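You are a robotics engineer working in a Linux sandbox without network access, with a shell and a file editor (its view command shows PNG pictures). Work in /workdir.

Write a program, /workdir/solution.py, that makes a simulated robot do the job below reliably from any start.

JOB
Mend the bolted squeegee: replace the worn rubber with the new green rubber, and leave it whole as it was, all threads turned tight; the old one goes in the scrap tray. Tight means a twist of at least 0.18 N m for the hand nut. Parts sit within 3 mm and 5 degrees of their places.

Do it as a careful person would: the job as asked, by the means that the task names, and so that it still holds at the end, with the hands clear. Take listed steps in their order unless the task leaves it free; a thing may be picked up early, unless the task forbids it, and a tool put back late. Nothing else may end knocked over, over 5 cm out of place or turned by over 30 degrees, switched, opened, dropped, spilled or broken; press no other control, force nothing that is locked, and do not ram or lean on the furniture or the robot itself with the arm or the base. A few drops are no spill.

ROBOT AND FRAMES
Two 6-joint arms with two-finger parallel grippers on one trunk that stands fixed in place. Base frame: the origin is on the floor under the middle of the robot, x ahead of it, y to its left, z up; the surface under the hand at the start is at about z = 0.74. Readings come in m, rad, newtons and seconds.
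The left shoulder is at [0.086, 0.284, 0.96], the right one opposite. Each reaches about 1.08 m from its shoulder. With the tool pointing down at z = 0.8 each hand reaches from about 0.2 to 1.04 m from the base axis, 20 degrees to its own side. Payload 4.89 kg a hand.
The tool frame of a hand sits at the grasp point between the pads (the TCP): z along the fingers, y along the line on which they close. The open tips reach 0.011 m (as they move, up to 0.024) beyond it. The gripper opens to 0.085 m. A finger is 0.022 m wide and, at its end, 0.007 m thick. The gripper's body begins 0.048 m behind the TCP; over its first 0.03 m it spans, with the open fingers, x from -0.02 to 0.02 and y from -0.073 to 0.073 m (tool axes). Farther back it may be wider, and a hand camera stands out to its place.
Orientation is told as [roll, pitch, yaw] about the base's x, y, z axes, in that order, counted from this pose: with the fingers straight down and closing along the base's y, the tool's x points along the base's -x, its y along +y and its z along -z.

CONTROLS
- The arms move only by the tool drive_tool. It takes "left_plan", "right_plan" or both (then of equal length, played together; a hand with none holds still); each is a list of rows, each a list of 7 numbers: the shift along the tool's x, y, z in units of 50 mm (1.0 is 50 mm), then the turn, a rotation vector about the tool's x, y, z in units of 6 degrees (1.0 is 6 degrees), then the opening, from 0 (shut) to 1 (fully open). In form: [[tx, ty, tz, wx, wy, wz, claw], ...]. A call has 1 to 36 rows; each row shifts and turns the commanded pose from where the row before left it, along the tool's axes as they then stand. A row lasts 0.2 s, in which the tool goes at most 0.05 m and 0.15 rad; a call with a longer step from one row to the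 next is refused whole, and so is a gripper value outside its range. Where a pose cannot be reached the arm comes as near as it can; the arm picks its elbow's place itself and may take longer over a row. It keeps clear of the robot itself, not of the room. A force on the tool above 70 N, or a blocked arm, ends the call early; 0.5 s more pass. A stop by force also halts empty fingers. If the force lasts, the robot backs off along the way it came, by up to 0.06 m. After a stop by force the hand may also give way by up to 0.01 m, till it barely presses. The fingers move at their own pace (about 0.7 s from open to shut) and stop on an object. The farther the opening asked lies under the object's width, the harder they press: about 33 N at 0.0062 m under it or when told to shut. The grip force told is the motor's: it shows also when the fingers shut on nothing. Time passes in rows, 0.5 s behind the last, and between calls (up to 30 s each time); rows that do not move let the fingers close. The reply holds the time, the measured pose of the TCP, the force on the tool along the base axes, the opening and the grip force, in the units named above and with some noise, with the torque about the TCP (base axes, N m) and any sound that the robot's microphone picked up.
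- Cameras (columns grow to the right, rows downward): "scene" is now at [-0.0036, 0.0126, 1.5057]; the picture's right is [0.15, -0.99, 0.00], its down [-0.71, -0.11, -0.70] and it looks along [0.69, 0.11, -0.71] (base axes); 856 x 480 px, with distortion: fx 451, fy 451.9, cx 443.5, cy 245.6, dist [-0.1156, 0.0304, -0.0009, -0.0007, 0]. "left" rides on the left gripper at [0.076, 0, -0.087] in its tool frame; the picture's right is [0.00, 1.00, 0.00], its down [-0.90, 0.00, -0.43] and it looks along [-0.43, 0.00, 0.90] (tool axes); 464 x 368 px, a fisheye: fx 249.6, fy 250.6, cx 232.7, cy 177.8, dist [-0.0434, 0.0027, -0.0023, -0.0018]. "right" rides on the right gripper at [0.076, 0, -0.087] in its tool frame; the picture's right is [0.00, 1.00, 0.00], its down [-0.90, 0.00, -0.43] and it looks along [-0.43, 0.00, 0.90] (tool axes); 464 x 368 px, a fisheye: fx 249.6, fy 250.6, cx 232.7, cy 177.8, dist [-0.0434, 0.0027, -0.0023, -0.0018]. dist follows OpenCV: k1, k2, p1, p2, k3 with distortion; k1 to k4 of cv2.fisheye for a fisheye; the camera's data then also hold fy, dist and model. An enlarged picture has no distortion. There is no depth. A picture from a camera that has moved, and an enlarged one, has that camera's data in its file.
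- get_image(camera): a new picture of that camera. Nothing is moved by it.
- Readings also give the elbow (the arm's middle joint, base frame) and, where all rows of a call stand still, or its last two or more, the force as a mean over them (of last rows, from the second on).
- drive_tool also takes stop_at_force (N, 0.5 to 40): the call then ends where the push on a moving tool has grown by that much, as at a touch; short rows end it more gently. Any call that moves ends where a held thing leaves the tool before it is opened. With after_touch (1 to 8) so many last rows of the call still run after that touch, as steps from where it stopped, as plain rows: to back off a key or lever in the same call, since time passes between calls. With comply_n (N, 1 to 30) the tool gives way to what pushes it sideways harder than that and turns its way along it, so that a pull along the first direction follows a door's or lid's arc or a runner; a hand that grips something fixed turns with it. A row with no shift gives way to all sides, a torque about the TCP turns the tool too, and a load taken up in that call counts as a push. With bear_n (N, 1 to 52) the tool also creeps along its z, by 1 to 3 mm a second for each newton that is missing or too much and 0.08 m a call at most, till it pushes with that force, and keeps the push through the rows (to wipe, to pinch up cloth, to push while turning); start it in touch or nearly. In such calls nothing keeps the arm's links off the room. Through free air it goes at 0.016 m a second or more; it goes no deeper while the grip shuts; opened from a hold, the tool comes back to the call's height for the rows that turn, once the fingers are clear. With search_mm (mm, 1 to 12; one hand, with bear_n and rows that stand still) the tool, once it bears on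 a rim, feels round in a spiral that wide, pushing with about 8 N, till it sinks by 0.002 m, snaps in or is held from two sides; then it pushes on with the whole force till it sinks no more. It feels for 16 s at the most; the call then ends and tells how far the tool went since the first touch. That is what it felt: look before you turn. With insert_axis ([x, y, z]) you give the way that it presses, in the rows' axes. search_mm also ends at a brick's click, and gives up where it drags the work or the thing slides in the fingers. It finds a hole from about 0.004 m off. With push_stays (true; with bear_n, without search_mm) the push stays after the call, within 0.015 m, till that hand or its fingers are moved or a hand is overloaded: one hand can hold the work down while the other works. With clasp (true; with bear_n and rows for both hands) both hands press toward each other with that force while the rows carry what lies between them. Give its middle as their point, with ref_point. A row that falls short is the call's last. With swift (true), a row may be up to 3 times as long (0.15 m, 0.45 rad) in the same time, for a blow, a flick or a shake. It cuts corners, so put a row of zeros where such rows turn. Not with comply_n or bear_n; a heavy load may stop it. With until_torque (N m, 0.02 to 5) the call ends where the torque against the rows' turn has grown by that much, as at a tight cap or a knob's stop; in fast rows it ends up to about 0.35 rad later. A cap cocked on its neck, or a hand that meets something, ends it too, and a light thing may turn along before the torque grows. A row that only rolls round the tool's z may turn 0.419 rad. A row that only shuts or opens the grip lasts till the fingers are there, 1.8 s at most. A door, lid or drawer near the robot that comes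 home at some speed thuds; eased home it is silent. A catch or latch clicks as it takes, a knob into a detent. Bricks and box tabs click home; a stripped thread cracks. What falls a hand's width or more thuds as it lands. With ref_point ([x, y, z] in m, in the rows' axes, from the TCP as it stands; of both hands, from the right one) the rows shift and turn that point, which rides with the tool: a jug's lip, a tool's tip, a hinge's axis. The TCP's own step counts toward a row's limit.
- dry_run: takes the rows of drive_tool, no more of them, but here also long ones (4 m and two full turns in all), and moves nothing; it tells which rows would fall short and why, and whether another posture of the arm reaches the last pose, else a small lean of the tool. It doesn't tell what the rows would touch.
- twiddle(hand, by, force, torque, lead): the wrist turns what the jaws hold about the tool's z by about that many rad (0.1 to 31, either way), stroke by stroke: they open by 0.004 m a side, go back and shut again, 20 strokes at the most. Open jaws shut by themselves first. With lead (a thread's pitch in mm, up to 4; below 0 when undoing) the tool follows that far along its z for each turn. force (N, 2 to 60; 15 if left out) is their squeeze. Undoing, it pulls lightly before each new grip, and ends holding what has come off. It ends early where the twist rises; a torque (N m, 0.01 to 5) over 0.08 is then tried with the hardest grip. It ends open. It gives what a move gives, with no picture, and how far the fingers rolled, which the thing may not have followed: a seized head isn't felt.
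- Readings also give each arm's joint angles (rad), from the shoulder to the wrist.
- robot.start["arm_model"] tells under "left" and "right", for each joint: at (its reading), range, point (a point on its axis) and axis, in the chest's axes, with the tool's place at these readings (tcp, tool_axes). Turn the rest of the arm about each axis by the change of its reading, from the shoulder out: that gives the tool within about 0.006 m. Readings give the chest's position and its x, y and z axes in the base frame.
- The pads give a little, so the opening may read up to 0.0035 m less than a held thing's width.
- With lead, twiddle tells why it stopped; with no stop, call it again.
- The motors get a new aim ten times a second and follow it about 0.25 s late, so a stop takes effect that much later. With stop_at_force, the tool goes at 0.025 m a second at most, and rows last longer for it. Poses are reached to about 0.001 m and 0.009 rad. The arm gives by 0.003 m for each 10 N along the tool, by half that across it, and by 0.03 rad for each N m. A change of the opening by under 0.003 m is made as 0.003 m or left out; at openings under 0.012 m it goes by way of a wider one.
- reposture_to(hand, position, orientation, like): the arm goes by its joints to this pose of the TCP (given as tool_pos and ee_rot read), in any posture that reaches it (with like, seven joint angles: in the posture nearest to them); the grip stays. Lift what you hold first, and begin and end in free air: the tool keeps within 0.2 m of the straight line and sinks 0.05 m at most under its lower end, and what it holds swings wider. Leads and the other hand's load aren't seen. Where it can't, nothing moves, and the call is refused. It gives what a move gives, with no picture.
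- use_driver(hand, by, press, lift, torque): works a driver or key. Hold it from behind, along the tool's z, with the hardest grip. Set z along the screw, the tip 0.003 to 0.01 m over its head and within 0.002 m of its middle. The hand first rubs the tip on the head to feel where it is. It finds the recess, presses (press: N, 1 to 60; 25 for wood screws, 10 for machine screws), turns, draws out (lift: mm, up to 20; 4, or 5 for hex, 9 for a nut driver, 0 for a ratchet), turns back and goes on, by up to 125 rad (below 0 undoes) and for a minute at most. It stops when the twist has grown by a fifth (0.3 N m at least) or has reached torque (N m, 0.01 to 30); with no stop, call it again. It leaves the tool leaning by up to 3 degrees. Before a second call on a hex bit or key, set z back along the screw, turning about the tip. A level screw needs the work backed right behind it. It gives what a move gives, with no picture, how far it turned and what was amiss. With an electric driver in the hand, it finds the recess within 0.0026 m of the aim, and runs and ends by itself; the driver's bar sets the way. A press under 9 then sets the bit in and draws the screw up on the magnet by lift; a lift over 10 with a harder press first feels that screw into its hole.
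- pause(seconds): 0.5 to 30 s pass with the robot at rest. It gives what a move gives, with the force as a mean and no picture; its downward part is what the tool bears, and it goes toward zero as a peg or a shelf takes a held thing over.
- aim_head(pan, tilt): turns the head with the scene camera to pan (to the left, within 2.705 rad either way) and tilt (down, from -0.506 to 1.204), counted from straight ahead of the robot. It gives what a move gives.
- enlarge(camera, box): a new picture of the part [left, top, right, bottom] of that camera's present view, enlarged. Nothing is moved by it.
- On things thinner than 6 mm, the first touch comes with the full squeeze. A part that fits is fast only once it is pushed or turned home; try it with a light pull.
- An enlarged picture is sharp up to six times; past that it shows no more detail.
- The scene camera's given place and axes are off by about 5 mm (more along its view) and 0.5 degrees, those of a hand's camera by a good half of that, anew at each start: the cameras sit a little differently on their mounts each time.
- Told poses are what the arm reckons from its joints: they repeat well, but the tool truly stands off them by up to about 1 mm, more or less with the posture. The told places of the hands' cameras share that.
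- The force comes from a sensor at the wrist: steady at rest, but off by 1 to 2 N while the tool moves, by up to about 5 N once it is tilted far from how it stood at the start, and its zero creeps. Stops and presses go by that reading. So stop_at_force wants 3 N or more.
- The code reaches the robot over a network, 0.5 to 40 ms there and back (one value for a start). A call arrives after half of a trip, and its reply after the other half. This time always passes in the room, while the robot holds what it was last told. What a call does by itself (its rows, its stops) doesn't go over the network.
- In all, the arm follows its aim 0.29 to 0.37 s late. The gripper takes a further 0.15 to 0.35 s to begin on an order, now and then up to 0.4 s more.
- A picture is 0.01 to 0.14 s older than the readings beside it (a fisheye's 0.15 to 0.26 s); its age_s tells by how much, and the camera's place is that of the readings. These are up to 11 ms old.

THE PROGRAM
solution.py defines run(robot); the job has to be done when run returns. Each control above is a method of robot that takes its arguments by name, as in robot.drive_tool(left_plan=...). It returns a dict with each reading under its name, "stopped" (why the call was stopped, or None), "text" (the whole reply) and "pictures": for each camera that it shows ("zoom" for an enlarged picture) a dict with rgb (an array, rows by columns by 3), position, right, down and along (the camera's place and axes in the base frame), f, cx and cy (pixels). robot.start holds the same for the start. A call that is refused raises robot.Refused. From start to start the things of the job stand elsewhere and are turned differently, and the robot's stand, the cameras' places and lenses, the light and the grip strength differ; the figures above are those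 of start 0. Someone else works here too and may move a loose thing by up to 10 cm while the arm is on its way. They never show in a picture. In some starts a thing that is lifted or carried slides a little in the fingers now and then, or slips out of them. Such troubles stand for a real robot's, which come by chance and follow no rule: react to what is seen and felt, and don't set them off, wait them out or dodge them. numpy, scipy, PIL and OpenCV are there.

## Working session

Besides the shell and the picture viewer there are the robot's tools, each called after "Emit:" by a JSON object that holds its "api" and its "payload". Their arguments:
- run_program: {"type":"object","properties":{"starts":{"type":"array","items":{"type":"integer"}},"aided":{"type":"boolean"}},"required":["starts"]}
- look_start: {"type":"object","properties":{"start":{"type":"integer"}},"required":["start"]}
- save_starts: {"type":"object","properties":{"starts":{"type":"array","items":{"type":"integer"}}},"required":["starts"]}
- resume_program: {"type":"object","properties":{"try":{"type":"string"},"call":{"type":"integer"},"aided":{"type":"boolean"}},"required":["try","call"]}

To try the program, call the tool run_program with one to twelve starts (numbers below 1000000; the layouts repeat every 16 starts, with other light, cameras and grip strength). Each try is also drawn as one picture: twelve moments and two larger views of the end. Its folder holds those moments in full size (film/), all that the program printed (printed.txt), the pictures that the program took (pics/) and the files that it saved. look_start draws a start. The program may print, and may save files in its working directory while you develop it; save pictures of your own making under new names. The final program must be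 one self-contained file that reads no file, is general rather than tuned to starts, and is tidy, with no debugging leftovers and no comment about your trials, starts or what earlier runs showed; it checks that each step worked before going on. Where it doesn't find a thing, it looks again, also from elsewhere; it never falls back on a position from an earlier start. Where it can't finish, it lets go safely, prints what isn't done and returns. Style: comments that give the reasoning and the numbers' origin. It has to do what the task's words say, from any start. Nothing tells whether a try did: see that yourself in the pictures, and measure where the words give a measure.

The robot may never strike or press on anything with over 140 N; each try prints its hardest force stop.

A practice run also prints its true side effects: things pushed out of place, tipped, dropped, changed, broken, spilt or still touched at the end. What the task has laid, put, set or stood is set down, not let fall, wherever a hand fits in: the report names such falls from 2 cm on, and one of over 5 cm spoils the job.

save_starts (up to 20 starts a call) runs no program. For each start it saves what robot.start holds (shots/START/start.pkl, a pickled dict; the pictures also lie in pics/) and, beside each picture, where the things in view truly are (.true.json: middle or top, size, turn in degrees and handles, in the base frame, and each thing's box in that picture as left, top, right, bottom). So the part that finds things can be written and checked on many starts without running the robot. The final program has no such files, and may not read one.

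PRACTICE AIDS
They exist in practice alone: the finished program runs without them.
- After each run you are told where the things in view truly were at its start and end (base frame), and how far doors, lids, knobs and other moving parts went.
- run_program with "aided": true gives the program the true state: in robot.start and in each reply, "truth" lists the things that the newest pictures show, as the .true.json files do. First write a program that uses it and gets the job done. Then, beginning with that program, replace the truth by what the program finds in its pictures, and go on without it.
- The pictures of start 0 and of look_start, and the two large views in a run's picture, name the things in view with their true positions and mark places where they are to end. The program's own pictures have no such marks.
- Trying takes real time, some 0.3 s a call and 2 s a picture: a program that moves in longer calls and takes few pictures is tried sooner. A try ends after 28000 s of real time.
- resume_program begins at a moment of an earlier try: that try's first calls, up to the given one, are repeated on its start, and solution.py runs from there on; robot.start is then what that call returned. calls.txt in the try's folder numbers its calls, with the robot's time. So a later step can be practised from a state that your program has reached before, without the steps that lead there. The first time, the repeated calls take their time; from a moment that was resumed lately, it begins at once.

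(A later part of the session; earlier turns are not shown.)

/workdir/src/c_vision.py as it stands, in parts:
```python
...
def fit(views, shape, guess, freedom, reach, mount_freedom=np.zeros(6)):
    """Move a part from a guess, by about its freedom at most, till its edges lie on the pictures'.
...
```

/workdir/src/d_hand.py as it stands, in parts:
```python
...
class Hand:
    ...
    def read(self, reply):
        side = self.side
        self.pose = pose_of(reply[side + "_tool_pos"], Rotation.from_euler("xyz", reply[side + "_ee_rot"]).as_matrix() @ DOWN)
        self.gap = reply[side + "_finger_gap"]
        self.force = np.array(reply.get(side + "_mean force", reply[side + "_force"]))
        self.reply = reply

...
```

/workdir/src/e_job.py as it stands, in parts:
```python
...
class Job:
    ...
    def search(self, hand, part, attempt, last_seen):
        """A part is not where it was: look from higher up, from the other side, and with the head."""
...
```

```bash
cd /workdir && awk '/== put on and tighten hand nut 1/,/== put on and tighten hand nut 2/' runs/019_start0/debug.txt | grep -v "squeegee n1" | cut -c1-170; for s in 0 1 2 3; do echo "-- $s"; grep "sunk\|last\|nut up\|turns\|off seat\|in tray\|LOST" runs/019_start$s/debug.txt | cut -c1-130; done; grep "tray\|LOST" runs/019_start4/debug.txt runs/019_start6/debug.txt | cut -c1-170
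```

```text
== put on and tighten hand nut 1 623.2
  fit55 hand nut 1 n2 share 0.98  [680.55 250.06 739.73] yaw -134.85 tilt 0.5
  fit56 hand nut 1 n1 share 0.73  [681.32 249.63 787.86] yaw -133.76 tilt 0.0 held [-0.22 -0.01 27.72] change [-0.14  0.01  0.15] [0.   0.   1.09]
  fit58 hand nut 1 n1 share 0.55  [761.54 170.17 789.05] yaw -42.89 tilt 0.1 held [-0.21 -0.07 27.63] change [0.   0.05 0.08] [0.   0.   0.37]
  sunk 0 1.0 [0.18 0.1 ] -0.16 [-0.3 -1.   0.5] True
  sunk 1 1.3 [0.47 0.09] -0.16 [-0.5 -0.8 -0.2] True
  sunk 2 0.7 [0.75 0.37] 0.42 [-0.5 -0.6  0. ] True
  sunk 3 0.8 [-0.31  0.32] -0.1 [-0.4 -0.8  0.1] True
  sunk 4 5.3 [ 1.17 -0.2 ] 0.3 [-0.1 -0.8  0.5] True
  regrip [ 0.5  0.2 -0. ] -133.8 [ 0.45 -0.68 -0.45]
  turn 5.8 [-0.7 -1.2  5.8] [0.43, 0.06, 0.03] 
  regrip [ 0.6 -0.2  2.4] -133.9 [ 0.15 -1.37 -0.56]
  turn 5.8 [-2.8 -0.2  4.9] [0.38, -0.08, 0.05] 
  regrip [ 0.1 -0.   2.5] -133.8 [ 0.43 -1.82 -0.71]
  turn 5.8 [-0.7 -1.2  3.7] [0.35, 0.03, 0.04] 
  regrip [ 0.1 -0.1  2.7] -133.9 [-0.02 -1.91 -0.47]
  turn 5.8 [-0.9 -1.6  4.4] [0.51, 0.03, 0.05] 
  regrip [0.2 0.5 2.9] -134.0 [ 0.04 -1.31 -0.71]
  turn 5.8 [-1.1 -1.8  6.4] [0.25, 0.07, 0.03] 
  regrip [ 0.4 -0.   2.6] -134.0 [ 0.17 -1.43 -0.27]
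  turn 5.8 [-1.2 -1.5  4.2] [0.26, 0.07, 0.04] 
  regrip [0.2 0.  2.1] -134.0 [-0.08 -1.51 -0.84]
  turn 3.57 [ 0.9 -1.8 -0.5] [0.21, 0.08, -0.23] stopped in row 23 (left hand): the torque grew by the amount asked; th
  regrip [0.7 0.  0.2] -133.2 [-0.01 -1.56 -0.71]
  turn 0.56 [ 0.  -1.2  0.3] [0.3, -0.04, -0.28] stopped in row 20 (left hand): the torque grew by the amount asked; th
  turns 6.105870119545532
  last [-2.98 -0.71 10.3 ] [0.1, 0.16, 0.22]
  fit68 hand nut 1 n1 share 0.33  [762.   169.15 765.11] yaw -115.92 tilt 0.0
  nut up by -0.2112570000680769 0.3333333333333333
== put on and tighten hand nut 2 783.3
-- 0
  in tray [111.5   26.61  12.23]
  sunk 0 6.8 [0.93 0.38] 0.2 [ 0.1 -1.1 -1.5] False
  off seat 0.9386563267981937
  sunk 0 6.9 [ 0.34 -0.08] -0.02 [ 0.2 -0.7 -1.3] False
  off seat 0.9570161318930195
  sunk 0 1.0 [0.18 0.1 ] -0.16 [-0.3 -1.   0.5] True
  sunk 1 1.3 [0.47 0.09] -0.16 [-0.5 -0.8 -0.2] True
  sunk 2 0.7 [0.75 0.37] 0.42 [-0.5 -0.6  0. ] True
  sunk 3 0.8 [-0.31  0.32] -0.1 [-0.4 -0.8  0.1] True
  sunk 4 5.3 [ 1.17 -0.2 ] 0.3 [-0.1 -0.8  0.5] True
  turns 6.105870119545532
  last [-2.98 -0.71 10.3 ] [0.1, 0.16, 0.22]
  nut up by -0.2112570000680769 0.3333333333333333
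  sunk 0 5.6 [ 0.28 -0.26] 0.11 [ 0.3 -1.3 -0.1] True
  turns 6.117980473693162
  last [-2.85 -0.66 10.97] [0.14, 0.25, 0.22]
  nut up by -0.1856906068395947 0.3
  sunk 0 5.7 [ 0.45 -0.87] -0.05 [ 0.5 -1.9 -2. ] True
  turns 6.129623148114566
  last [-3.18 -0.75 10.32] [0.26, 0.03, 0.31]
  nut up by -0.04294854157560479 0.43333333333333335
-- 1
  in tray [112.4   28.84  11.98]
  sunk 0 6.6 [ 0.39 -0.22] 0.28 [ 0.3  0.1 -0.7] False
  off seat 0.7265303762110413
LOST the fingers met something beside the clamp bar 598.6 [0.7  0.45 0.77] stopped in row 9 (left hand): the force on the tool cha
  sunk 0 6.7 [-0.16  0.46] 0.04 [ 0.4 -0.1 -1.2] False
  off seat 0.4144278300401398
  sunk 0 1.4 [0.02 0.18] -0.11 [ 0.  -0.1  0. ] True
  sunk 1 5.5 [-0.07  0.07] 0.4 [ 0.3 -0.7  0.1] True
  turns 6.10665716508419
  last [-1.87 -0.43  9.36] [0.11, 0.15, 0.29]
  nut up by 0.45848080572841177 0.6
  sunk 0 1.5 [-0.06  0.37] 0.1 [ 0.  -0.1 -0.4] True
  sunk 1 5.6 [0.05 0.29] 0.1 [ 0.3 -0.3  0.3] True
  turns 6.113765909078157
  last [-2.36 -0.34  9.31] [-0.09, 0.23, 0.22]
  nut up by 0.41388825447419286 0.4666666666666667
LOST the hand nut 3 has shifted in the fingers 1003.9 [0.84 0.05 0.8 ] None
  sunk 0 5.6 [ 0.11 -0.49] 0.01 [ 0.3 -0.4  0.1] True
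  turns 6.117306824456019
  last [-1.9   0.19  9.73] [0.1, 0.12, 0.29]
  nut up by 0.3581310499262136 0.43333333333333335
-- 2
  in tray [110.48  25.09  12.12]
  sunk 0 7.3 [-0.2   0.28] 0.05 [ 0.7  0.2 -0.8] False
  off seat 1.0342314160718802
  sunk 0 6.5 [ 0.41 -0.26] -0.06 [ 1.5  0.6 -1.7] False
  off seat 1.1128165574213835
  sunk 0 6.0 [ 0.35 -0.38] -0.1 [ 0.6  0.1 -0.2] True
  turns 6.070961602016161
  last [-2.24  0.97  9.03] [-0.04, 0.04, 0.25]
  nut up by 0.08479906691538641 0.6
  sunk 0 5.9 [ 0.04 -0.09] 0.2 [ 0.1  0.5 -0.1] True
  turns 6.089413890577384
  last [-2.73  0.82  9.37] [-0.03, 0.21, 0.22]
  nut up by -0.2140109084807218 0.5333333333333333
  sunk 0 5.7 [ 0.1  -0.78] -0.18 [-0.6 -0.2 -0.3] True
  turns 6.07702216279608
  last [-3.21  0.98  9.69] [0.08, -0.11, 0.22]
  nut up by -0.42531444417892583 0.5333333333333333
-- 3
  in tray [110.61  24.63  11.95]
  sunk 0 1.7 [0.41 0.69] 0.36 [-0.2  0.7 -0.3] True
  sunk 1 0.9 [ 0.13 -0.17] -0.15 [-0.9 -0.2  0.9] True
  sunk 2 0.6 [ 0.45 -0.8 ] 0.31 [-1.4  0.7  1. ] True
  sunk 3 6.5 [-0.09  1.06] -0.15 [-1.3  0.7 -0.8] False
  off seat 0.8709626978154574
  sunk 0 6.7 [-0.54  0.06] -0.16 [-0.8  0.1 -1.5] False
  off seat 0.8367486721601249
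LOST the hand nut 1 has shifted in the fingers 692.3 [0.83 0.42 0.8 ] None
  sunk 0 1.6 [ 0.25 -0.7 ] -0.31 [ 0.5 -0.1  0. ] True
  sunk 1 1.5 [ 0.35 -0.42] 0.15 [-0.1  0.6 -0.4] True
  sunk 2 0.9 [ 0.35 -0.1 ] -0.31 [-0.8  0.7  0.2] True
  sunk 3 0.5 [-0.6   0.54] 0.15 [-0.4  0.3  0.6] True
  sunk 4 5.5 [-0.03 -1.24] 0.09 [0.9 1.3 0.6] True
  turns 6.101055525710007
  last [-2.88  0.45  9.98] [-0.13, 0.13, 0.22]
  nut up by 0.3449873985439389 0.4
LOST the hand nut 2 has shifted in the fingers 907.1 [0.78 0.22 0.8 ] None
  sunk 0 1.5 [ 0.02 -0.61] -0.02 [-0.3  0.   0.6] True
  sunk 1 0.7 [0.1  0.31] -0.02 [-1.1  0.8  0.4] True
  sunk 2 0.9 [0.23 0.37] -0.02 [-1.2  0.4  0.4] True
  sunk 3 0.8 [-0.5   0.71] -0.02 [-0.2  0.5 -0.1] True
  sunk 4 5.8 [-0.04 -1.12] -0.02 [-0.4  0.8 -0.2] True
  turns 6.136719781736519
  last [-2.91  0.87  8.86] [-0.2, 0.13, 0.23]
  nut up by 0.4183424405652669 0.4
LOST the hand nut 3 has shifted in the fingers 1130.2 [0.81 0.14 0.8 ] None
  sunk 0 6.2 [ 0.22 -0.05] 0.06 [-1.   0.2  0.9] True
  turns 6.114396909067777
  last [-2.18  1.04  8.31] [-0.09, 0.01, 0.2]
  nut up by 0.2668660276876622 0.36666666666666664
runs/019_start4/debug.txt:== put the worn rubber in the scrap tray 386.2
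runs/019_start4/debug.txt:LOST the worn rubber slipped out of the fingers 405.2 [ 0.6  -0.    0.81] stopped in row 11 (left hand): the held thing left the tool; the comma
runs/019_start4/debug.txt:  fit39 scrap tray n1 share 1.00  [ 824.24 -244.53  740.12] yaw 84.38 tilt 0.0
runs/019_start4/debug.txt:  fit41 scrap tray n1 share 0.00 NOEND [ 824.64 -244.61  740.12] yaw 84.16 tilt 0.0
runs/019_start4/debug.txt:  fit42 scrap tray n1 share 0.00 NOEND [ 824.64 -244.61  740.12] yaw 84.16 tilt 0.0
runs/019_start4/debug.txt:  fit43 scrap tray n1 share 0.00 NOEND [ 833.28 -159.52  740.12] yaw 84.55 tilt 0.0
runs/019_start4/debug.txt:  fit44 scrap tray n1 share 0.00 NOEND [ 824.64 -244.53  740.12] yaw 84.19 tilt 0.0
runs/019_start4/debug.txt:  fit45 scrap tray n1 share 0.00 NOEND [ 824.64 -244.53  740.12] yaw 84.19 tilt 0.0
runs/019_start4/debug.txt:  fit46 scrap tray n1 share 0.00 NOEND [ 831.12 -180.67  740.12] yaw 84.50 tilt 0.0
runs/019_start4/debug.txt:  fit47 scrap tray n1 share 0.00 NOEND [ 825.12 -241.03  740.12] yaw 84.37 tilt 0.0
runs/019_start4/debug.txt:  fit48 scrap tray n1 share 0.00 NOEND [ 825.12 -241.03  740.12] yaw 84.37 tilt 0.0
runs/019_start4/debug.txt:  fit49 scrap tray n1 share 0.00 NOEND [ 818.51 -309.5   740.12] yaw 84.77 tilt 0.0
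runs/019_start6/debug.txt:== put the worn rubber in the scrap tray 374.6
runs/019_start6/debug.txt:  fit35 scrap tray n1 share 1.00  [881.4  -67.59 740.02] yaw 108.78 tilt 0.0
runs/019_start6/debug.txt:  fit37 scrap tray n1 share 0.00 NOEND [880.89 -63.78 740.02] yaw 108.81 tilt 0.0
runs/019_start6/debug.txt:  fit38 scrap tray n1 share 0.00 NOEND [880.94 -63.76 740.02] yaw 108.78 tilt 0.0
runs/019_start6/debug.txt:  fit39 scrap tray n1 share 0.00 NOEND [ 903.09 -129.18  740.02] yaw 108.91 tilt 0.0
runs/019_start6/debug.txt:  fit40 scrap tray n1 share 0.00 NOEND [880.89 -63.81 740.02] yaw 108.73 tilt 0.0
runs/019_start6/debug.txt:  fit41 scrap tray n1 share 0.00 NOEND [880.89 -63.81 740.02] yaw 108.73 tilt 0.0
runs/019_start6/debug.txt:  fit42 scrap tray n1 share 0.00 NOEND [ 904.22 -132.65  740.02] yaw 108.81 tilt 0.0
runs/019_start6/debug.txt:  fit43 scrap tray n1 share 0.00 NOEND [880.72 -63.72 740.02] yaw 108.69 tilt 0.0
runs/019_start6/debug.txt:  fit44 scrap tray n1 share 0.00 NOEND [880.72 -63.72 740.02] yaw 108.69 tilt 0.0
runs/019_start6/debug.txt:  fit45 scrap tray n1 share 0.00 NOEND [ 904.19 -132.98  740.02] yaw 108.86 tilt 0.0
```

```bash
cd /workdir && grep -h "hand nut.*held" runs/019_start[0-3]/debug.txt | cut -c1-150; grep -B3 -A1 "LOST the fingers" runs/019_start1/debug.txt | cut -c1-170; python3 - <<'EOF'
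import cv2,numpy as np,re
ims=[]
for s,ns in ((0,(56,58,68)),(3,None),(1,None)):
    L=open(f'runs/019_start{s}/debug.txt').read().split('\n')
    if ns is None:
        ns=[int(re.search(r'fit(\d+)',l).group(1)) for l in L if re.search(r'hand nut \d n1',l) and 'held' in l][:3]
    ims.append(np.hstack([cv2.resize(cv2.imread(f'runs/019_start{s}/fit{n:03d}.jpg')[250:550,310:620],None,fx=1.6,fy=1.6,interpolation=cv2.INTER_CUBIC) for n in ns]))
cv2.imwrite('/tmp/m.jpg',np.vstack(ims))
EOF
```

```text
  fit56 hand nut 1 n1 share 0.73  [681.32 249.63 787.86] yaw -133.76 tilt 0.0 held [-0.22 -0.01 27.72] change [-0.14  0.01  0.15] [0.   0.   1.09]
  fit58 hand nut 1 n1 share 0.55  [761.54 170.17 789.05] yaw -42.89 tilt 0.1 held [-0.21 -0.07 27.63] change [0.   0.05 0.08] [0.   0.   0.37]
  fit70 hand nut 2 n1 share 0.77  [609.99 178.46 785.06] yaw -132.72 tilt 0.0 held [-0.66  0.02 26.63] change [-0.26 -0.02 -0.24] [-0.   -0.    0.87]
  fit72 hand nut 2 n1 share 0.59  [711.63 113.98 787.52] yaw -41.94 tilt 0.2 held [-0.82  0.01 26.78] change [-0.15  0.02 -0.15] [-0.   -0.   -0.23]
  fit84 hand nut 3 n1 share 0.82  [572.18 -19.86 787.67] yaw -129.50 tilt 0.0 held [-0.93  0.04 25.76] change [-1.06  0.01  1.14] [ 0.   -0.    1.39]
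  fit86 hand nut 3 n1 share 0.55  [661.39  56.6  789.45] yaw -39.05 tilt 0.2 held [-0.45  0.05 25.06] change [ 0.48 -0.05  0.7 ] [-0.   -0.   -0.42]
  fit57 hand nut 1 n1 share 1.00  [779.45 299.89 785.96] yaw -96.23 tilt 0.1 held [-0.87  0.15 27.91] change [ 0.   -0.15  0.17] [-0.    0.    0.23]
  fit59 hand nut 1 n1 share 0.55  [889.38 295.67 787.85] yaw -11.79 tilt 0.0 held [-0.72  0.09 27.71] change [0.15 0.05 0.2 ] [0.   0.   0.19]
  fit71 hand nut 2 n1 share 0.95  [771.14 220.52 785.85] yaw -95.83 tilt 0.1 held [-0.58  0.09 27.17] change [-0.61 -0.08  0.18] [ 0.   -0.    0.59]
  fit73 hand nut 2 n1 share 0.55  [886.24 223.62 787.77] yaw -16.36 tilt 0.2 held [-0.5   0.09 27.03] change [0.08 0.   0.15] [0.   0.   0.18]
  fit85 hand nut 3 n1 share 0.91  [822.86  49.8  786.51] yaw -94.84 tilt 0.0 held [ 0.58  0.02 26.24] change [-0.52  0.03  0.38] [ 0.   -0.    1.27]
  fit87 hand nut 3 n1 share 0.43  [880.56 149.11 788.08] yaw -173.45 tilt 0.2 held [ 0.66  0.08 26.  ] change [-0.08  0.06  0.24] [-0.   -0.    0.24]
  fit89 hand nut 3 n1 share 0.82  [842.11  49.64 785.99] yaw -173.96 tilt 0.1 held [ 0.68  0.05 27.75] change [ 0.76 -0.05 -0.21] [ 0.    0.   -0.16]
  fit91 hand nut 3 n1 share 0.52  [879.02 149.12 788.65] yaw 4.02 tilt 0.1 held [ 0.67  0.08 27.7 ] change [-0.01 -0.02  0.05] [-0.    0.    0.38]
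  fit54 hand nut 1 n1 share 0.68  [789.98 251.42 786.35] yaw -136.29 tilt 0.2 held [-0.06  0.19 27.28] change [-0.21 -0.18  0.2 ] [ 0.   -0.    0.04]
  fit56 hand nut 1 n1 share 0.55  [861.82 169.31 787.77] yaw -45.70 tilt 0.4 held [-0.11  0.19 27.35] change [-0.05  0.   -0.07] [-0.   -0.   -0.43]
  fit68 hand nut 2 n1 share 0.68  [710.88 180.25 785.95] yaw -138.00 tilt 0.1 held [-0.46  0.16 27.33] change [ 0.06 -0.16 -0.13] [ 0.   -0.   -0.51]
  fit70 hand nut 2 n1 share 0.58  [809.95 120.04 788.68] yaw -48.97 tilt 0.2 held [-0.54  0.12 27.4 ] change [-0.08  0.03 -0.07] [ 0.   -0.   -0.13]
  fit82 hand nut 3 n1 share 0.76  [671.64 -20.32 786.16] yaw -137.58 tilt 0.1 held [ 0.67  0.1  26.56] change [ 0.17 -0.1   0.03] [-0.   -0.    0.21]
  fit84 hand nut 3 n1 share 0.55  [755.05  68.1  787.86] yaw -46.93 tilt 0.2 held [ 0.66  0.1  26.54] change [-0.01  0.01  0.01] [ 0.   -0.   -0.04]
  fit55 hand nut 1 n1 share 0.90  [758.92 289.99 786.11] yaw -68.32 tilt 0.1 held [-0.28  0.39 27.14] change [ 0.84  0.32 -0.13] [-0.   -0.   -1.02]
  fit57 hand nut 1 n1 share 0.50  [862.99 313.26 788.44] yaw -157.24 tilt 0.1 held [-0.26  0.41 26.98] change [-0.02  0.02  0.16] [-0.    0.    0.25]
  fit59 hand nut 1 n1 share 0.76  [828.38 422.   786.03] yaw -157.37 tilt 0.0 held [ 0.45  0.5  27.24] change [ 0.14 -0.5  -0.01] [-0.   -0.    0.56]
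  fit61 hand nut 1 n1 share 0.54  [863.24 314.79 789.19] yaw 18.60 tilt 0.2 held [ 0.21  0.48 27.4 ] change [-0.24  0.02 -0.16] [-0.   -0.    0.04]
  fit73 hand nut 2 n1 share 0.83  [780.39 210.27 784.95] yaw -70.08 tilt 0.0 held [ 0.17  0.48 27.91] change [ 1.    0.45 -0.22] [ 0.   -0.   -0.19]
  fit75 hand nut 2 n1 share 0.50  [891.12 246.12 787.6 ] yaw -159.70 tilt 0.1 held [ 0.13  0.46 27.92] change [ 0.04 -0.02 -0.01] [ 0.   -0.    0.54]
  fit77 hand nut 2 n1 share 0.62  [779.72 221.93 786.52] yaw -160.03 tilt 0.1 held [ 0.29  0.4  27.7 ] change [-0.07 -0.4   0.35] [-0.    0.    0.11]
  fit79 hand nut 2 n1 share 0.54  [890.95 244.88 789.37] yaw 18.66 tilt 0.2 held [ 0.11  0.34 27.81] change [-0.18  0.07 -0.11] [-0.   -0.    0.32]
  fit91 hand nut 3 n1 share 0.81  [790.03 130.06 786.09] yaw -72.39 tilt 0.0 held [ 0.06  0.47 28.3 ] change [0.87 0.5  0.13] [-0.    0.    0.35]
  fit93 hand nut 3 n1 share 0.42  [914.46 174.33 787.84] yaw -161.95 tilt 0.2 held [ 0.03  0.43 28.19] change [ 0.03 -0.04  0.11] [0.   0.   0.15]
  fit95 hand nut 3 n1 share 0.57  [808.45 141.46 785.79] yaw -161.52 tilt 0.0 held [ 0.38  0.45 27.47] change [-0.14 -0.45  0.08] [0.  0.  0.7]
  fit97 hand nut 3 n1 share 0.54  [915.53 174.87 787.93] yaw 20.09 tilt 0.1 held [ 0.19  0.39 27.66] change [-0.19  0.06 -0.19] [-0.    0.    0.19]
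  off seat 0.7265303762110413
== put on the clamp bar 583.9
  fit47 clamp bar n2 share 1.00  [699.19 450.   739.7 ] yaw -89.81 tilt 0.1
LOST the fingers met something beside the clamp bar 598.6 [0.7  0.45 0.77] stopped in row 9 (left hand): the force on the tool changed by as much as was asked; the comman
  fit48 clamp bar n2 share 0.11  [727.04 476.76 757.03] yaw -89.87 tilt 64.6
```

View /tmp/m.jpg

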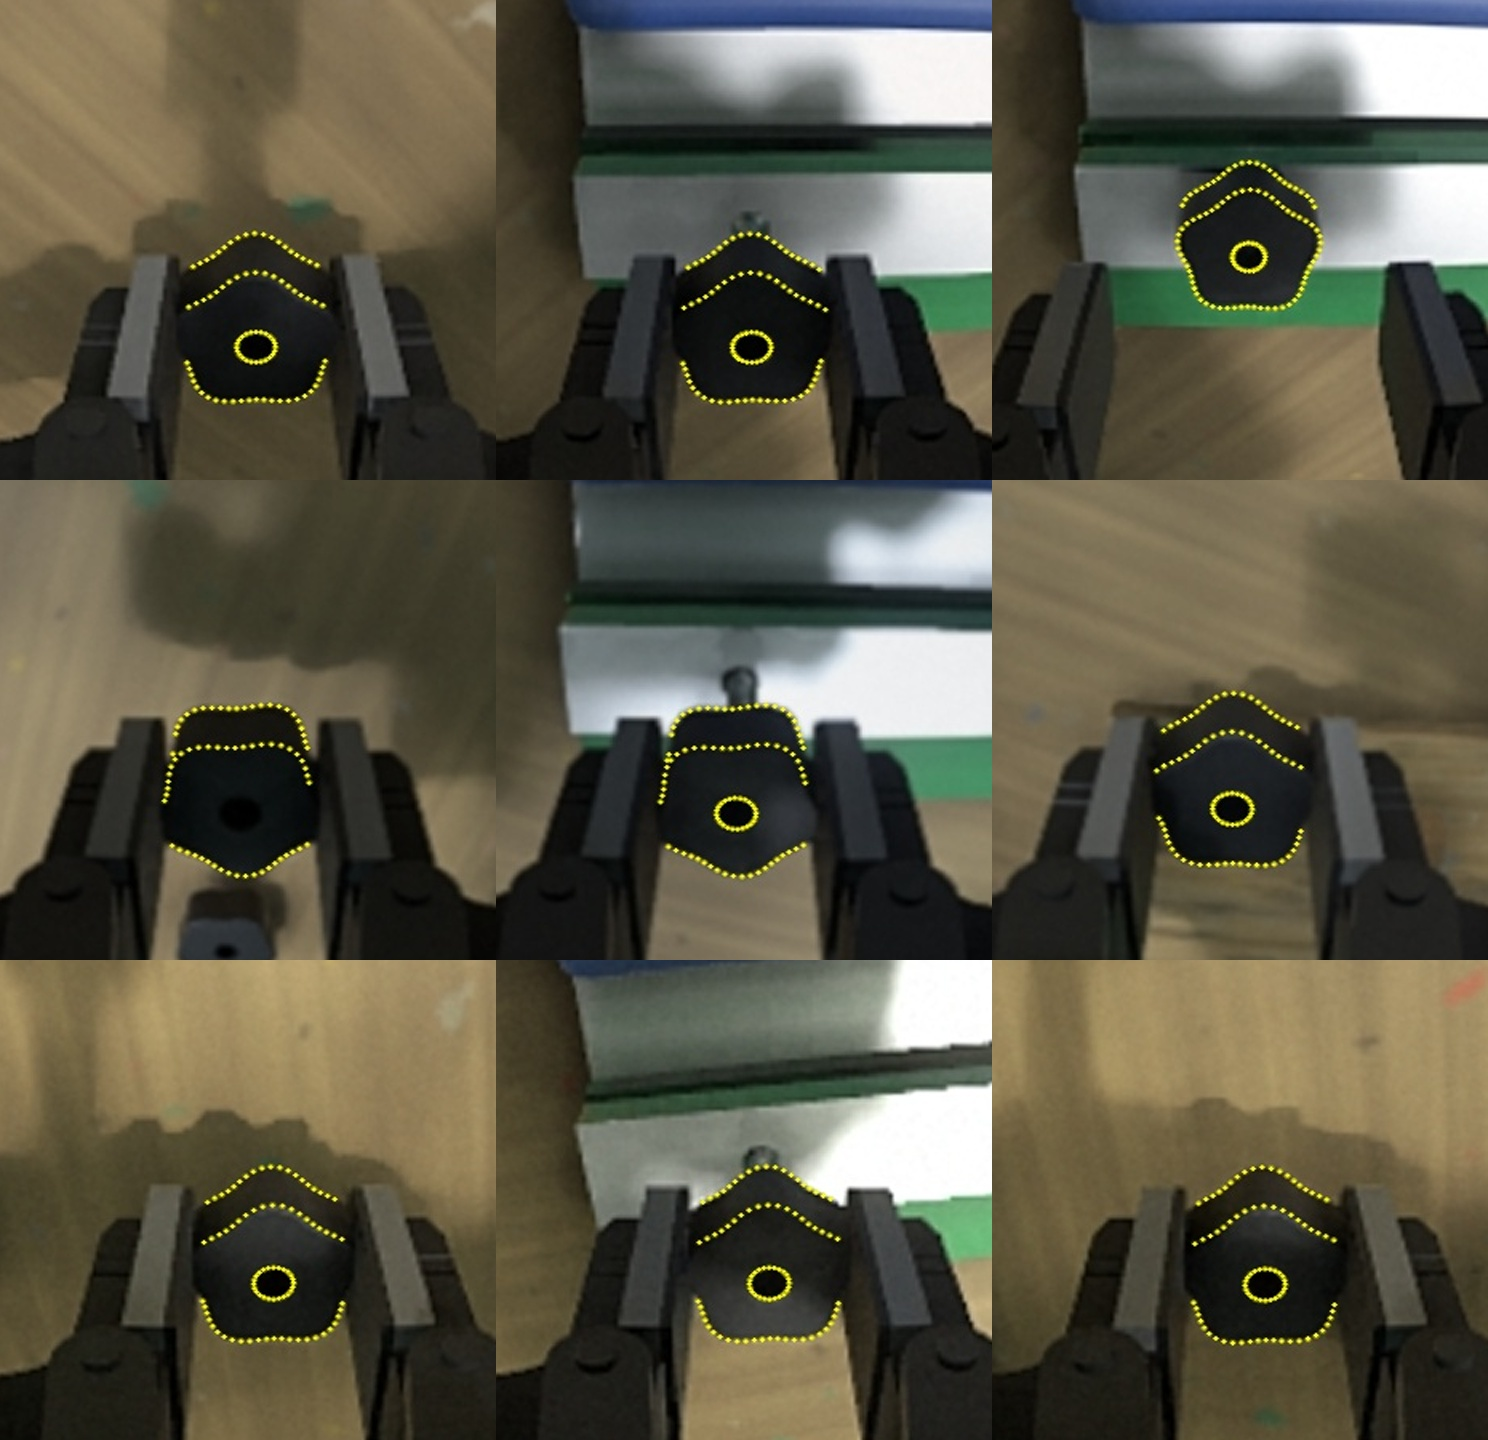

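```bash
cd /workdir && wc -l src/*.py && cat src/a_head.py src/b_shapes.py
```

```text
   91 src/a_head.py
   80 src/b_shapes.py
  241 src/c_vision.py
  157 src/d_hand.py
  636 src/e_job.py
   19 src/z_debug.py
 1224 total
"""Mend the bolted squeegee.

Nuts off, clamp bar off, worn rubber into the scrap tray, green rubber on, bar on,
nuts on and tight.  The left hand does the work on the squeegee.  The tray lies
beyond its reach, so the right hand takes the worn rubber over from the table.

Every part is found by its colour and then measured by fitting its edges to the
hand camera's picture.  Lengths are in metres, angles in radians, and a pose is a
4 x 4 matrix in the base frame.
"""
import math
from collections import namedtuple

import cv2
import numpy as np
from numpy.linalg import inv, norm
from scipy.spatial.transform import Rotation

MM = 0.001
UP = np.array([0.0, 0.0, 1.0])


class GiveUp(Exception):
    """The job cannot go on."""


class Lost(Exception):
    """The part is not in the fingers, or not as it should be: it has to be taken anew."""


# ---------------------------------------------------------------------------
# Poses
# ---------------------------------------------------------------------------

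def pose_of(position=(0, 0, 0), axes=None):
    pose = np.eye(4)
    pose[:3, 3] = position
    if axes is not None:
        pose[:3, :3] = axes
    return pose


def turn(vector):
    return Rotation.from_rotvec(vector).as_matrix()


def turn_of(axes):
    return Rotation.from_matrix(axes).as_rotvec()


def level(position, yaw):
    return pose_of(position, turn(yaw * UP))


def nudged(pose, step):
    """The pose after a shift (step[:3]) and a turn (step[3:]) in its own axes."""
    return pose @ pose_of(step[:3], turn(step[3:]))


def shifted(pose, shift):
    return pose_of(pose[:3, 3] + shift, pose[:3, :3])


def at_height(pose, z):
    return shifted(pose, (z - pose[2, 3]) * UP)


def carried(pose, points):
    return np.asarray(points) @ pose[:3, :3].T + pose[:3, 3]


def yaw_of(pose):
    return math.atan2(pose[1, 0], pose[0, 0])


def tilt_of(pose):
    return math.acos(min(1.0, abs(pose[2, 2])))


def wrap(angle):
    return (angle + math.pi) % (2 * math.pi) - math.pi


def unit(vectors):
    return vectors / np.maximum(norm(vectors, axis=-1, keepdims=True), 1e-12)


def ramp(values, low, high):
    return np.clip((values - low) / (high - low), 0, 1).astype(np.float32)


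# ---------------------------------------------------------------------------
# Shapes
#
# A part is a list of upright prisms in its own frame: x along its length, y toward
# the squeegee's handle, z up from its underside.  Sizes (mm) were measured in close
# pictures of the parts.
# ---------------------------------------------------------------------------

# points, normals: the outline and its outward normals; sides: which edge a point is on;
# rounding: radius of the top and bottom edges; box: its bounds, to tell what it hides.
Prism = namedtuple("Prism", "points normals sides bottom top rounding colour box")


def block(x, y, z, colour, rounding=0.0, corner=1.5):
    """A box; the outline leaves out so much of each side at its corners."""
    points, normals, sides = [], [], []
    spans, margin = (x, y), rounding + corner
    for side, (axis, end) in enumerate(((0, 0), (0, 1), (1, 0), (1, 1))):
        low, high = spans[1 - axis]
        for along in np.linspace(low + margin, high - margin, 60 if axis else 16):
            points.append((along, spans[1][end]) if axis else (spans[0][end], along))
            normals.append(np.eye(2)[axis] * (2 * end - 1))
            sides.append(side)
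    return Prism(np.array(points) * MM, np.array(normals), np.array(sides), z[0] * MM, z[1] * MM,
                 rounding * MM, colour, np.array([x, y, z]).T * MM)


def disc(centre, radius, z, colour, lobe=0.0, count=60):
    """A round prism; with lobe, its radius swells and shrinks five times round."""
    angle = np.arange(count) * 2 * math.pi / count
    out = np.column_stack([np.cos(angle), np.sin(angle)])
    points = out * (radius + lobe * np.cos(5 * angle))[:, None]
    tangents = np.roll(points, -1, axis=0) - np.roll(points, 1, axis=0)
    box = [[centre[0] - radius - lobe, centre[1] - radius - lobe, z[0]],
           [centre[0] + radius + lobe, centre[1] + radius + lobe, z[1]]]
    return Prism((points + centre) * MM, unit(tangents[:, ::-1] * [1, -1]), np.arange(count) * 4 // count,
                 z[0] * MM, z[1] * MM, 0.0, colour, np.array(box) * MM)


def hole(centre, radius, z):
    """The upper rim of a hole."""
    rim = disc(centre, radius, (z, z), "hole", count=24)
    return rim._replace(normals=-rim.normals, box=None)


STUDS = (-75.0, 0.0, 75.0)
STUD_TOP = 36 * MM
LENGTH = (-110, 110)
HANDLE = [block((-109.6, 109.6), (38.4, 73.6), (0, 21.2), "blue", rounding=3),
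          block((-109.6, 109.6), (-17, 37.4), (0, 7), "grey")]
HANDLE[1].box[1, 1] = 42 * MM  # the plate hides the foot of the blue grip
BAR = [block(LENGTH, (-12, 12), (0, 10), "grey")] + [hole((x, 0), 3.6, 10) for x in STUDS]
GREEN = [block(LENGTH, (-25, 25), (0, 8), "green")] + [hole((x, 11), 3.6, 8) for x in STUDS]
WORN = [block(LENGTH, (-22.5, 25), (0, 8), "brown")] + [hole((x, 11), 3.6, 8) for x in STUDS]
NUT = [disc((0, 0), 12.7, (4, 15.6), "dark", lobe=1.0), hole((0, 0), 3.05, 16.2)]
NUT[0].box[0, 2] = 0         # the knob stands on a narrower collar
TRAY = [block((-133, 133), (-54, 54), (0, 30), "red", corner=12)]

# The colour of a wall seen at a slant, by the colour of the top.  The glossy grip turns grey
# there; the walls of the steel and the nuts mirror the table, so that only their top edge shows.
WALLS = {"blue": "cool", "green": "green", "brown": "brown", "red": "red"}


def finger_reach(gap):
    """How far the tips reach beyond the TCP: they swing on links 57 mm long."""
    return -0.0328 + math.sqrt(0.057 ** 2 - (gap / 2 - 0.006) ** 2)


def gripper_boxes(gap):
    """Boxes in the tool frame that cover the fingers, their links and the body."""
    half, tip = gap / 2, finger_reach(gap)
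    boxes = [np.array([[-0.02, -0.075, -0.12], [0.02, 0.075, -0.054]])]
    for side in ([1, 1, 1], [1, -1, 1]):
        for corners in ([[-0.011, half, tip - 0.04], [0.011, half + 0.01, tip]],
                        [[-0.012, half, -0.06], [0.012, half + 0.035, tip - 0.037]],
                        [[-0.019, 0.4 * half + 0.005, -0.06], [0.019, half + 0.01, tip - 0.052]]):
            boxes.append(np.sort(np.multiply(corners, side), axis=0))
    return boxes
```

```bash
cd /workdir && cat src/c_vision.py
```

```text
# ---------------------------------------------------------------------------
# Seeing
# ---------------------------------------------------------------------------

def behind(box, eye, points, grow):
    """Which of the points the box, grown by so much, hides from the eye (slab test)."""
    rays = points - eye
    rays = np.where(np.abs(rays) < 1e-9, 1e-9, rays)
    low, high = (box[0] - grow - eye) / rays, (box[1] + grow - eye) / rays
    enter, leave = np.minimum(low, high).max(axis=1), np.maximum(low, high).min(axis=1)
    return (enter < leave) & (enter < 1) & (leave > 0)


def sample(image, pixels):
    pixels = pixels.astype(np.float32)
    return cv2.remap(image, pixels[..., 0], pixels[..., 1], cv2.INTER_LINEAR, borderMode=cv2.BORDER_REPLICATE)


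class View:
    """One picture with its camera, and maps of how much each pixel looks like each colour."""

    def __init__(self, picture, mount_error=None):
        self.lens = picture
        self.told = pose_of(picture["position"], np.array([picture[k] for k in ("right", "down", "along")]).T)
        self.told[:3, :3] = turn(turn_of(self.told[:3, :3]))
        self.pose = self.told if mount_error is None else self.told @ mount_error
        self.tool = None   # pose of the hand that carries the camera
        self.gripper = []  # (pose, box) of that hand's fingers and body
        self.screens = []  # the same of all that may stand in the way
        self.rgb = cv2.GaussianBlur(picture["rgb"].astype(np.float32), (0, 0), 0.6)

        # Log colour ratios, counted from those of the wooden top, do not change with light,
        # shadow or colour cast.  As (red/green, blue/green) they are about: handle (-0.5, 0.8),
        # new rubber (-1.0, -0.2), tray (0.9, 0.2), steel and nuts (-0.2, 0.3), old rubber (0.1, -0.1).
        log = np.log(self.rgb + 6)
        a, b, light = log[..., 0] - log[..., 1], log[..., 2] - log[..., 1], log[..., 1]
        wood = (a > 0) & (a < 0.3) & (b > -0.5) & (b < -0.18) & (light > 3.5)
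        if wood.any():
            a, b, light = a - np.median(a[wood]), b - np.median(b[wood]), light - np.median(light[wood])
        blue, green, red = ramp(b, 0.38, 0.6), ramp(-a - 2 * b, 0.15, 0.55), ramp(a, 0.3, 0.7)
        cool = ramp(b - a, 0.12, 0.36) * (1 - green)
        self.maps = {"blue": blue, "green": green, "red": red, "cool": cool, "grey": cool * (1 - blue),
                     "dark": cool * (1 - blue) * ramp(-light, 0.05, 0.4), "brown": ramp(a - b, 0.06, 0.17) * (1 - red),
                     "wood": 1 - ramp(np.hypot(a, b), 0.08, 0.16)}
        # A fisheye's picture is black outside its circle.
        lit = cv2.morphologyEx((picture["rgb"].max(axis=2) > 3).astype(np.uint8), cv2.MORPH_CLOSE, np.ones((5, 5)))
        self.lit = cv2.erode(lit, np.ones((7, 7)), borderValue=0) > 0

    def project(self, points, pose=None):
        local = carried(inv(self.pose if pose is None else pose), points)
        depth = np.maximum(local[..., 2], 1e-4)
        x, y = local[..., 0] / depth, local[..., 1] / depth
        lens, r2 = self.lens, np.minimum(x * x + y * y, 1e4) + 1e-12
        k = lens.get("dist")
        if lens.get("model") == "fisheye":
            t = np.arctan(np.sqrt(r2))
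            scale = t * (1 + k[0] * t ** 2 + k[1] * t ** 4 + k[2] * t ** 6 + k[3] * t ** 8) / np.sqrt(r2)
            x, y = x * scale, y * scale
        elif k is not None:
            scale = 1 + k[0] * r2 + k[1] * r2 ** 2 + k[4] * r2 ** 3
            x, y = (x * scale + 2 * k[2] * x * y + k[3] * (r2 + 2 * x * x),
                    y * scale + k[2] * (r2 + 2 * y * y) + 2 * k[3] * x * y)
        pixels = np.stack([lens["cx"] + lens["f"] * x, lens["cy"] + lens.get("fy", lens["f"]) * y], axis=-1)
        return np.clip(pixels, -1e4, 1e4)

    def shows(self, points):
        """Which of the points lie in the picture with nothing known in front of them."""
        column, row = np.round(self.project(points)).astype(int).T
        seen = self.lit[np.clip(row, 0, len(self.lit) - 1), np.clip(column, 0, self.lit.shape[1] - 1)]
        for pose, box in self.screens:
            into = inv(pose)
            seen &= ~behind(box, carried(into, self.pose[:3, 3]), carried(into, points), 1.5 * MM)
        return seen

    def plan(self, colour, centre, span, cell):
        """A colour map laid flat on the level through centre: (values, what is seen, places)."""
        steps = np.arange(-round(span / cell), round(span / cell) + 1) * cell
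        places = np.stack([*np.meshgrid(steps, steps), np.zeros((len(steps),) * 2)], axis=-1) + centre
        seen = self.shows(places.reshape(-1, 3)).reshape(places.shape[:2]).astype(np.float32)
        return sample(self.maps[colour], self.project(places)) * seen, seen, places


def find(view, prism, near, span):
    """Rough places of a prism near a point of its underside's level: [(score, pose)], best first.

    A box of its size is slid and turned over the flat colour map.  The score is the
    share of the box in that colour, less what spills over into a 10 mm rim round it."""
    size, middle = prism.box[1] - prism.box[0], prism.box.mean(axis=0)
    small = size[0] < 0.05
    cell = 1.5 * MM if small else 3 * MM
    height = middle[2] if small else prism.top - prism.rounding
    values, seen, places = view.plan(prism.colour, near + height * UP, span + size[0] / 2, cell)
    inner = [int(s / cell) // 2 * 2 + 1 for s in size[:2] * (0.8 if small else 1)]
    outer = [int((s + 0.02) / cell) // 2 * 2 + 1 for s in size[:2]]
    shape, centre = values.shape, (len(values) - 1) / 2
    best, best_yaw = np.full(shape, -1.0), np.zeros(shape)
    for degrees in ([0] if small else range(0, 180, 3)):
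        spin = cv2.getRotationMatrix2D((centre, centre), degrees, 1)
        colour, known = cv2.warpAffine(values, spin, shape), cv2.warpAffine(seen, spin, shape)
        inside = cv2.blur(colour, inner)
        rim = (cv2.blur(colour, outer) * np.prod(outer) - inside * np.prod(inner)) / (np.prod(outer) - np.prod(inner))
        score = inside - 0.5 * (cv2.blur(known, inner) - inside) - rim
        score = cv2.warpAffine(score, spin, shape, flags=cv2.WARP_INVERSE_MAP | cv2.INTER_LINEAR)
        best_yaw[score > best] = math.radians(degrees)
        best = np.maximum(best, score)
    best[norm(places[..., :2] - near[:2], axis=-1) > span] = -1
    found = []
    while len(found) < 5 and best.max() > 0.2:
        peak = np.unravel_index(best.argmax(), shape)
        found.append((best[peak], level(places[peak] - height * UP, best_yaw[peak]) @ pose_of(-middle * [1, 1, 0])))
        best[norm(places - places[peak], axis=-1) < size[0] * (0.8 if small else 0.25)] = -1
    return found


# points: in the part's frame; pixels, normals: in the picture, the normals outward;
# names: which edge each point is on; feet: whether at the foot of a wall; rim: whether on the colour's outline.
Edges = namedtuple("Edges", "points pixels normals names feet rim")


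def edges(view, shape, pose):
    """The edges of a part that a view should show."""
    eye = carried(inv(pose), view.pose[:3, 3])
    found = []
    for index, prism in enumerate(shape):
        flat = np.column_stack([prism.points, np.zeros(len(prism.points))])
        normal = np.column_stack([prism.normals, np.zeros(len(flat))])
        tangent, r = np.cross(UP, normal), prism.rounding
        # A wall that faces the eye shows its foot, and its top edge unless that is rounded.
        facing = (np.sum(normal * (eye - flat), axis=1) > 0) & (prism.top > prism.bottom)
        coloured = facing & (prism.colour in WALLS)
        for foot, keep, rim in ((False, ~facing | (r == 0), ~coloured), (True, facing, coloured)):
            core = flat - r * normal + (prism.bottom + r if foot else prism.top - r) * UP
            out = unit(np.cross(tangent, eye - core))
            found.append([a[keep] for a in (core + r * out, tangent, out, index * 8 + foot * 4 + prism.sides,
                                            np.full(len(flat), foot), rim & (index == 0))])
    points, along, outward, names, feet, rim = map(np.concatenate, zip(*found))
    seen = view.shows(carried(pose, points))
    for index, prism in enumerate(shape):
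        if prism.box is not None:
            seen &= (names // 8 == index) | ~behind(prism.box, eye, points, -max(0.3 * MM, 0.3 * prism.rounding))
    pixels = view.project(carried(pose, points))
    normals = unit(view.project(carried(pose, points + 0.1 * MM * along)) - pixels)[:, ::-1] * [1, -1]
    normals *= np.sign(np.sum(normals * (view.project(carried(pose, points + 0.1 * MM * outward)) - pixels), axis=1))[:, None]
    return Edges(*(a[seen] for a in (points, pixels, normals, names, feet, rim)))


def edge_offsets(view, shown, reach, colour=None):
    """How far along its normal each edge point is really seen (px), and how clearly (0 to 1).

    With a colour it is where that colour ends; without, the sharpest change of any kind."""
    if not len(shown.points):
        return np.zeros(0), np.zeros(0)
    half = 5 if colour else 1  # half-pixel steps on either side that are compared
    steps = np.arange(-round(2 * reach) - half, round(2 * reach) + half + 1) * 0.5
    pixels = shown.pixels[:, None] + steps[:, None] * shown.normals[:, None]
    if colour:
        line = np.where(shown.feet[:, None], sample(view.maps[WALLS.get(colour, colour)], pixels), sample(view.maps[colour], pixels))
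    else:
        line = sample(view.rgb, pixels)
    count, offsets = len(steps) - 2 * half, steps[half + 1:-half - 1]
    change = sum(line[:, i:i + count] - line[:, 2 * half - i:2 * half - i + count] for i in range(half)) / half
    # Grain is 2 to 4 grey levels a pixel, so a change of 20 levels is a sure edge.
    change = change / 0.6 * shown.rim[:, None] if colour else norm(change, axis=-1) / 20
    before, here, after = change[:, :-2], change[:, 1:-1], change[:, 2:]
    peaks = np.where((here >= before) & (here > after), here, 0)
    pick = np.arange(len(pixels)), (peaks * np.exp(-0.5 * (offsets / (0.8 * reach)) ** 2)).argmax(axis=1)
    between = 0.25 * (before - after)[pick] / np.minimum((before - 2 * here + after)[pick], -1e-6)
    return offsets[pick[1]] + np.clip(between, -0.25, 0.25), ramp(peaks[pick], 0.25, 1)


def agreement(views, shape, pose):
    """How much of a part's outline the pictures show where it should be (the worse of its ends and
    its long sides; none if its top has the wrong colour), and whether both were in view."""
    prism, found, total, inside = shape[0], np.zeros(2), np.zeros(2), []
    top = np.column_stack([prism.points - 0.3 * prism.normals * np.ptp(prism.box[:, 1]), np.full(len(prism.points), prism.top)])
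    for view in views:
        shown = edges(view, shape, pose)
        (wide, coloured), (close, sharp) = edge_offsets(view, shown, 3.0, prism.colour), edge_offsets(view, shown, 2.0)
        hits = ((coloured > 0.3) & (np.abs(wide) < 1.5)) | ((sharp > 0.3) & (np.abs(close) < 1))
        kinds = shown.names[shown.rim] // 2 % 2
        found += np.bincount(kinds, hits[shown.rim], 2)
        total += np.bincount(kinds, minlength=2)
        points = carried(pose, top)
        inside.extend(sample(view.maps[prism.colour], view.project(points)[None])[0][view.shows(points)])
    if total.max() < 10 or len(inside) < 5 or np.mean(inside) < 0.3:
        return 0.0, False
    return min((found / np.maximum(total, 1))[total >= 6]), total.min() >= 6


# share, whole: see agreement(); mount: the correction of the camera's pose.
Fit = namedtuple("Fit", "pose share whole mount")


def fit(views, shape, guess, freedom, reach, mount_freedom=np.zeros(6)):
    """Move a part from a guess, by about its freedom at most, till its edges lie on the pictures'.

    The colour's outline, which cannot be mistaken, is matched first, from reach pixels
    away (0 leaves that out).  Then all edges are matched to the brightness, which is sharper."""
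    scale = np.concatenate([freedom, mount_freedom])
    free, state, cameras = np.flatnonzero(scale), np.zeros(12), [view.pose for view in views]
    colour = shape[0].colour
    stages = [(max(4.0, share * reach), colour) for share in (1, 0.6, 0.3) if reach]
    for distance, by in stages + [(2.5, None), (2.0, None)]:
        matches, weights = [], []
        for view in views:
            shown = edges(view, shape, nudged(guess, state[:6]))
            offsets, clear = edge_offsets(view, shown, distance, by)
            matches.append((shown.points, shown.pixels + offsets[:, None] * shown.normals, shown.normals))
            # Points on one edge share their errors: a whole edge is worth about 8 of them.
            weights.extend(clear * np.minimum(1, 8 / np.bincount(shown.names, minlength=1)[shown.names]))

        def misses(trial):
            pose = nudged(guess, trial[:6])
            return np.concatenate([np.sum((view.project(carried(pose, points), nudged(camera, trial[6:])) - seen) * normals, axis=1)
                                   for view, camera, (points, seen, normals) in zip(views, cameras, matches)])

        miss, step = misses(state), np.zeros(len(free))
        slopes = np.column_stack([(misses(state + 1e-3 * scale[i] * np.eye(12)[i]) - miss) / 1e-3 for i in free])
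        # Least squares with Cauchy weights of shrinking width; a good point is off by about half a pixel.
        for width in np.geomspace(distance, max(0.5, distance / 8), 6):
            weight = np.array(weights) / (1 + ((miss + slopes @ step) / width) ** 2) / 0.5 ** 2
            step = -np.linalg.solve(slopes.T @ (slopes * weight[:, None]) + np.eye(len(free)),
                                    slopes.T @ (weight * miss) + state[free] / scale[free])
        state[free] += step * scale[free]
        for view, camera in zip(views, cameras):
            view.pose = nudged(camera, state[6:])
    pose = nudged(guess, state[:6])
    result = Fit(pose, *agreement(views, shape, pose), nudged(np.eye(4), state[6:]))
    for view, camera in zip(views, cameras):
        view.pose = camera
    return result


def likeliest(views, shape, poses):
    """The pose at which the most of a part's edges lie on edges of the pictures."""
    def score(pose):
        marks = [edge_offsets(view, edges(view, shape, pose), 2.0) for view in views]
        return sum(np.sum(clear * np.exp(-offsets ** 2) - 0.3) for offsets, clear in marks)
    return max(poses, key=score)
```

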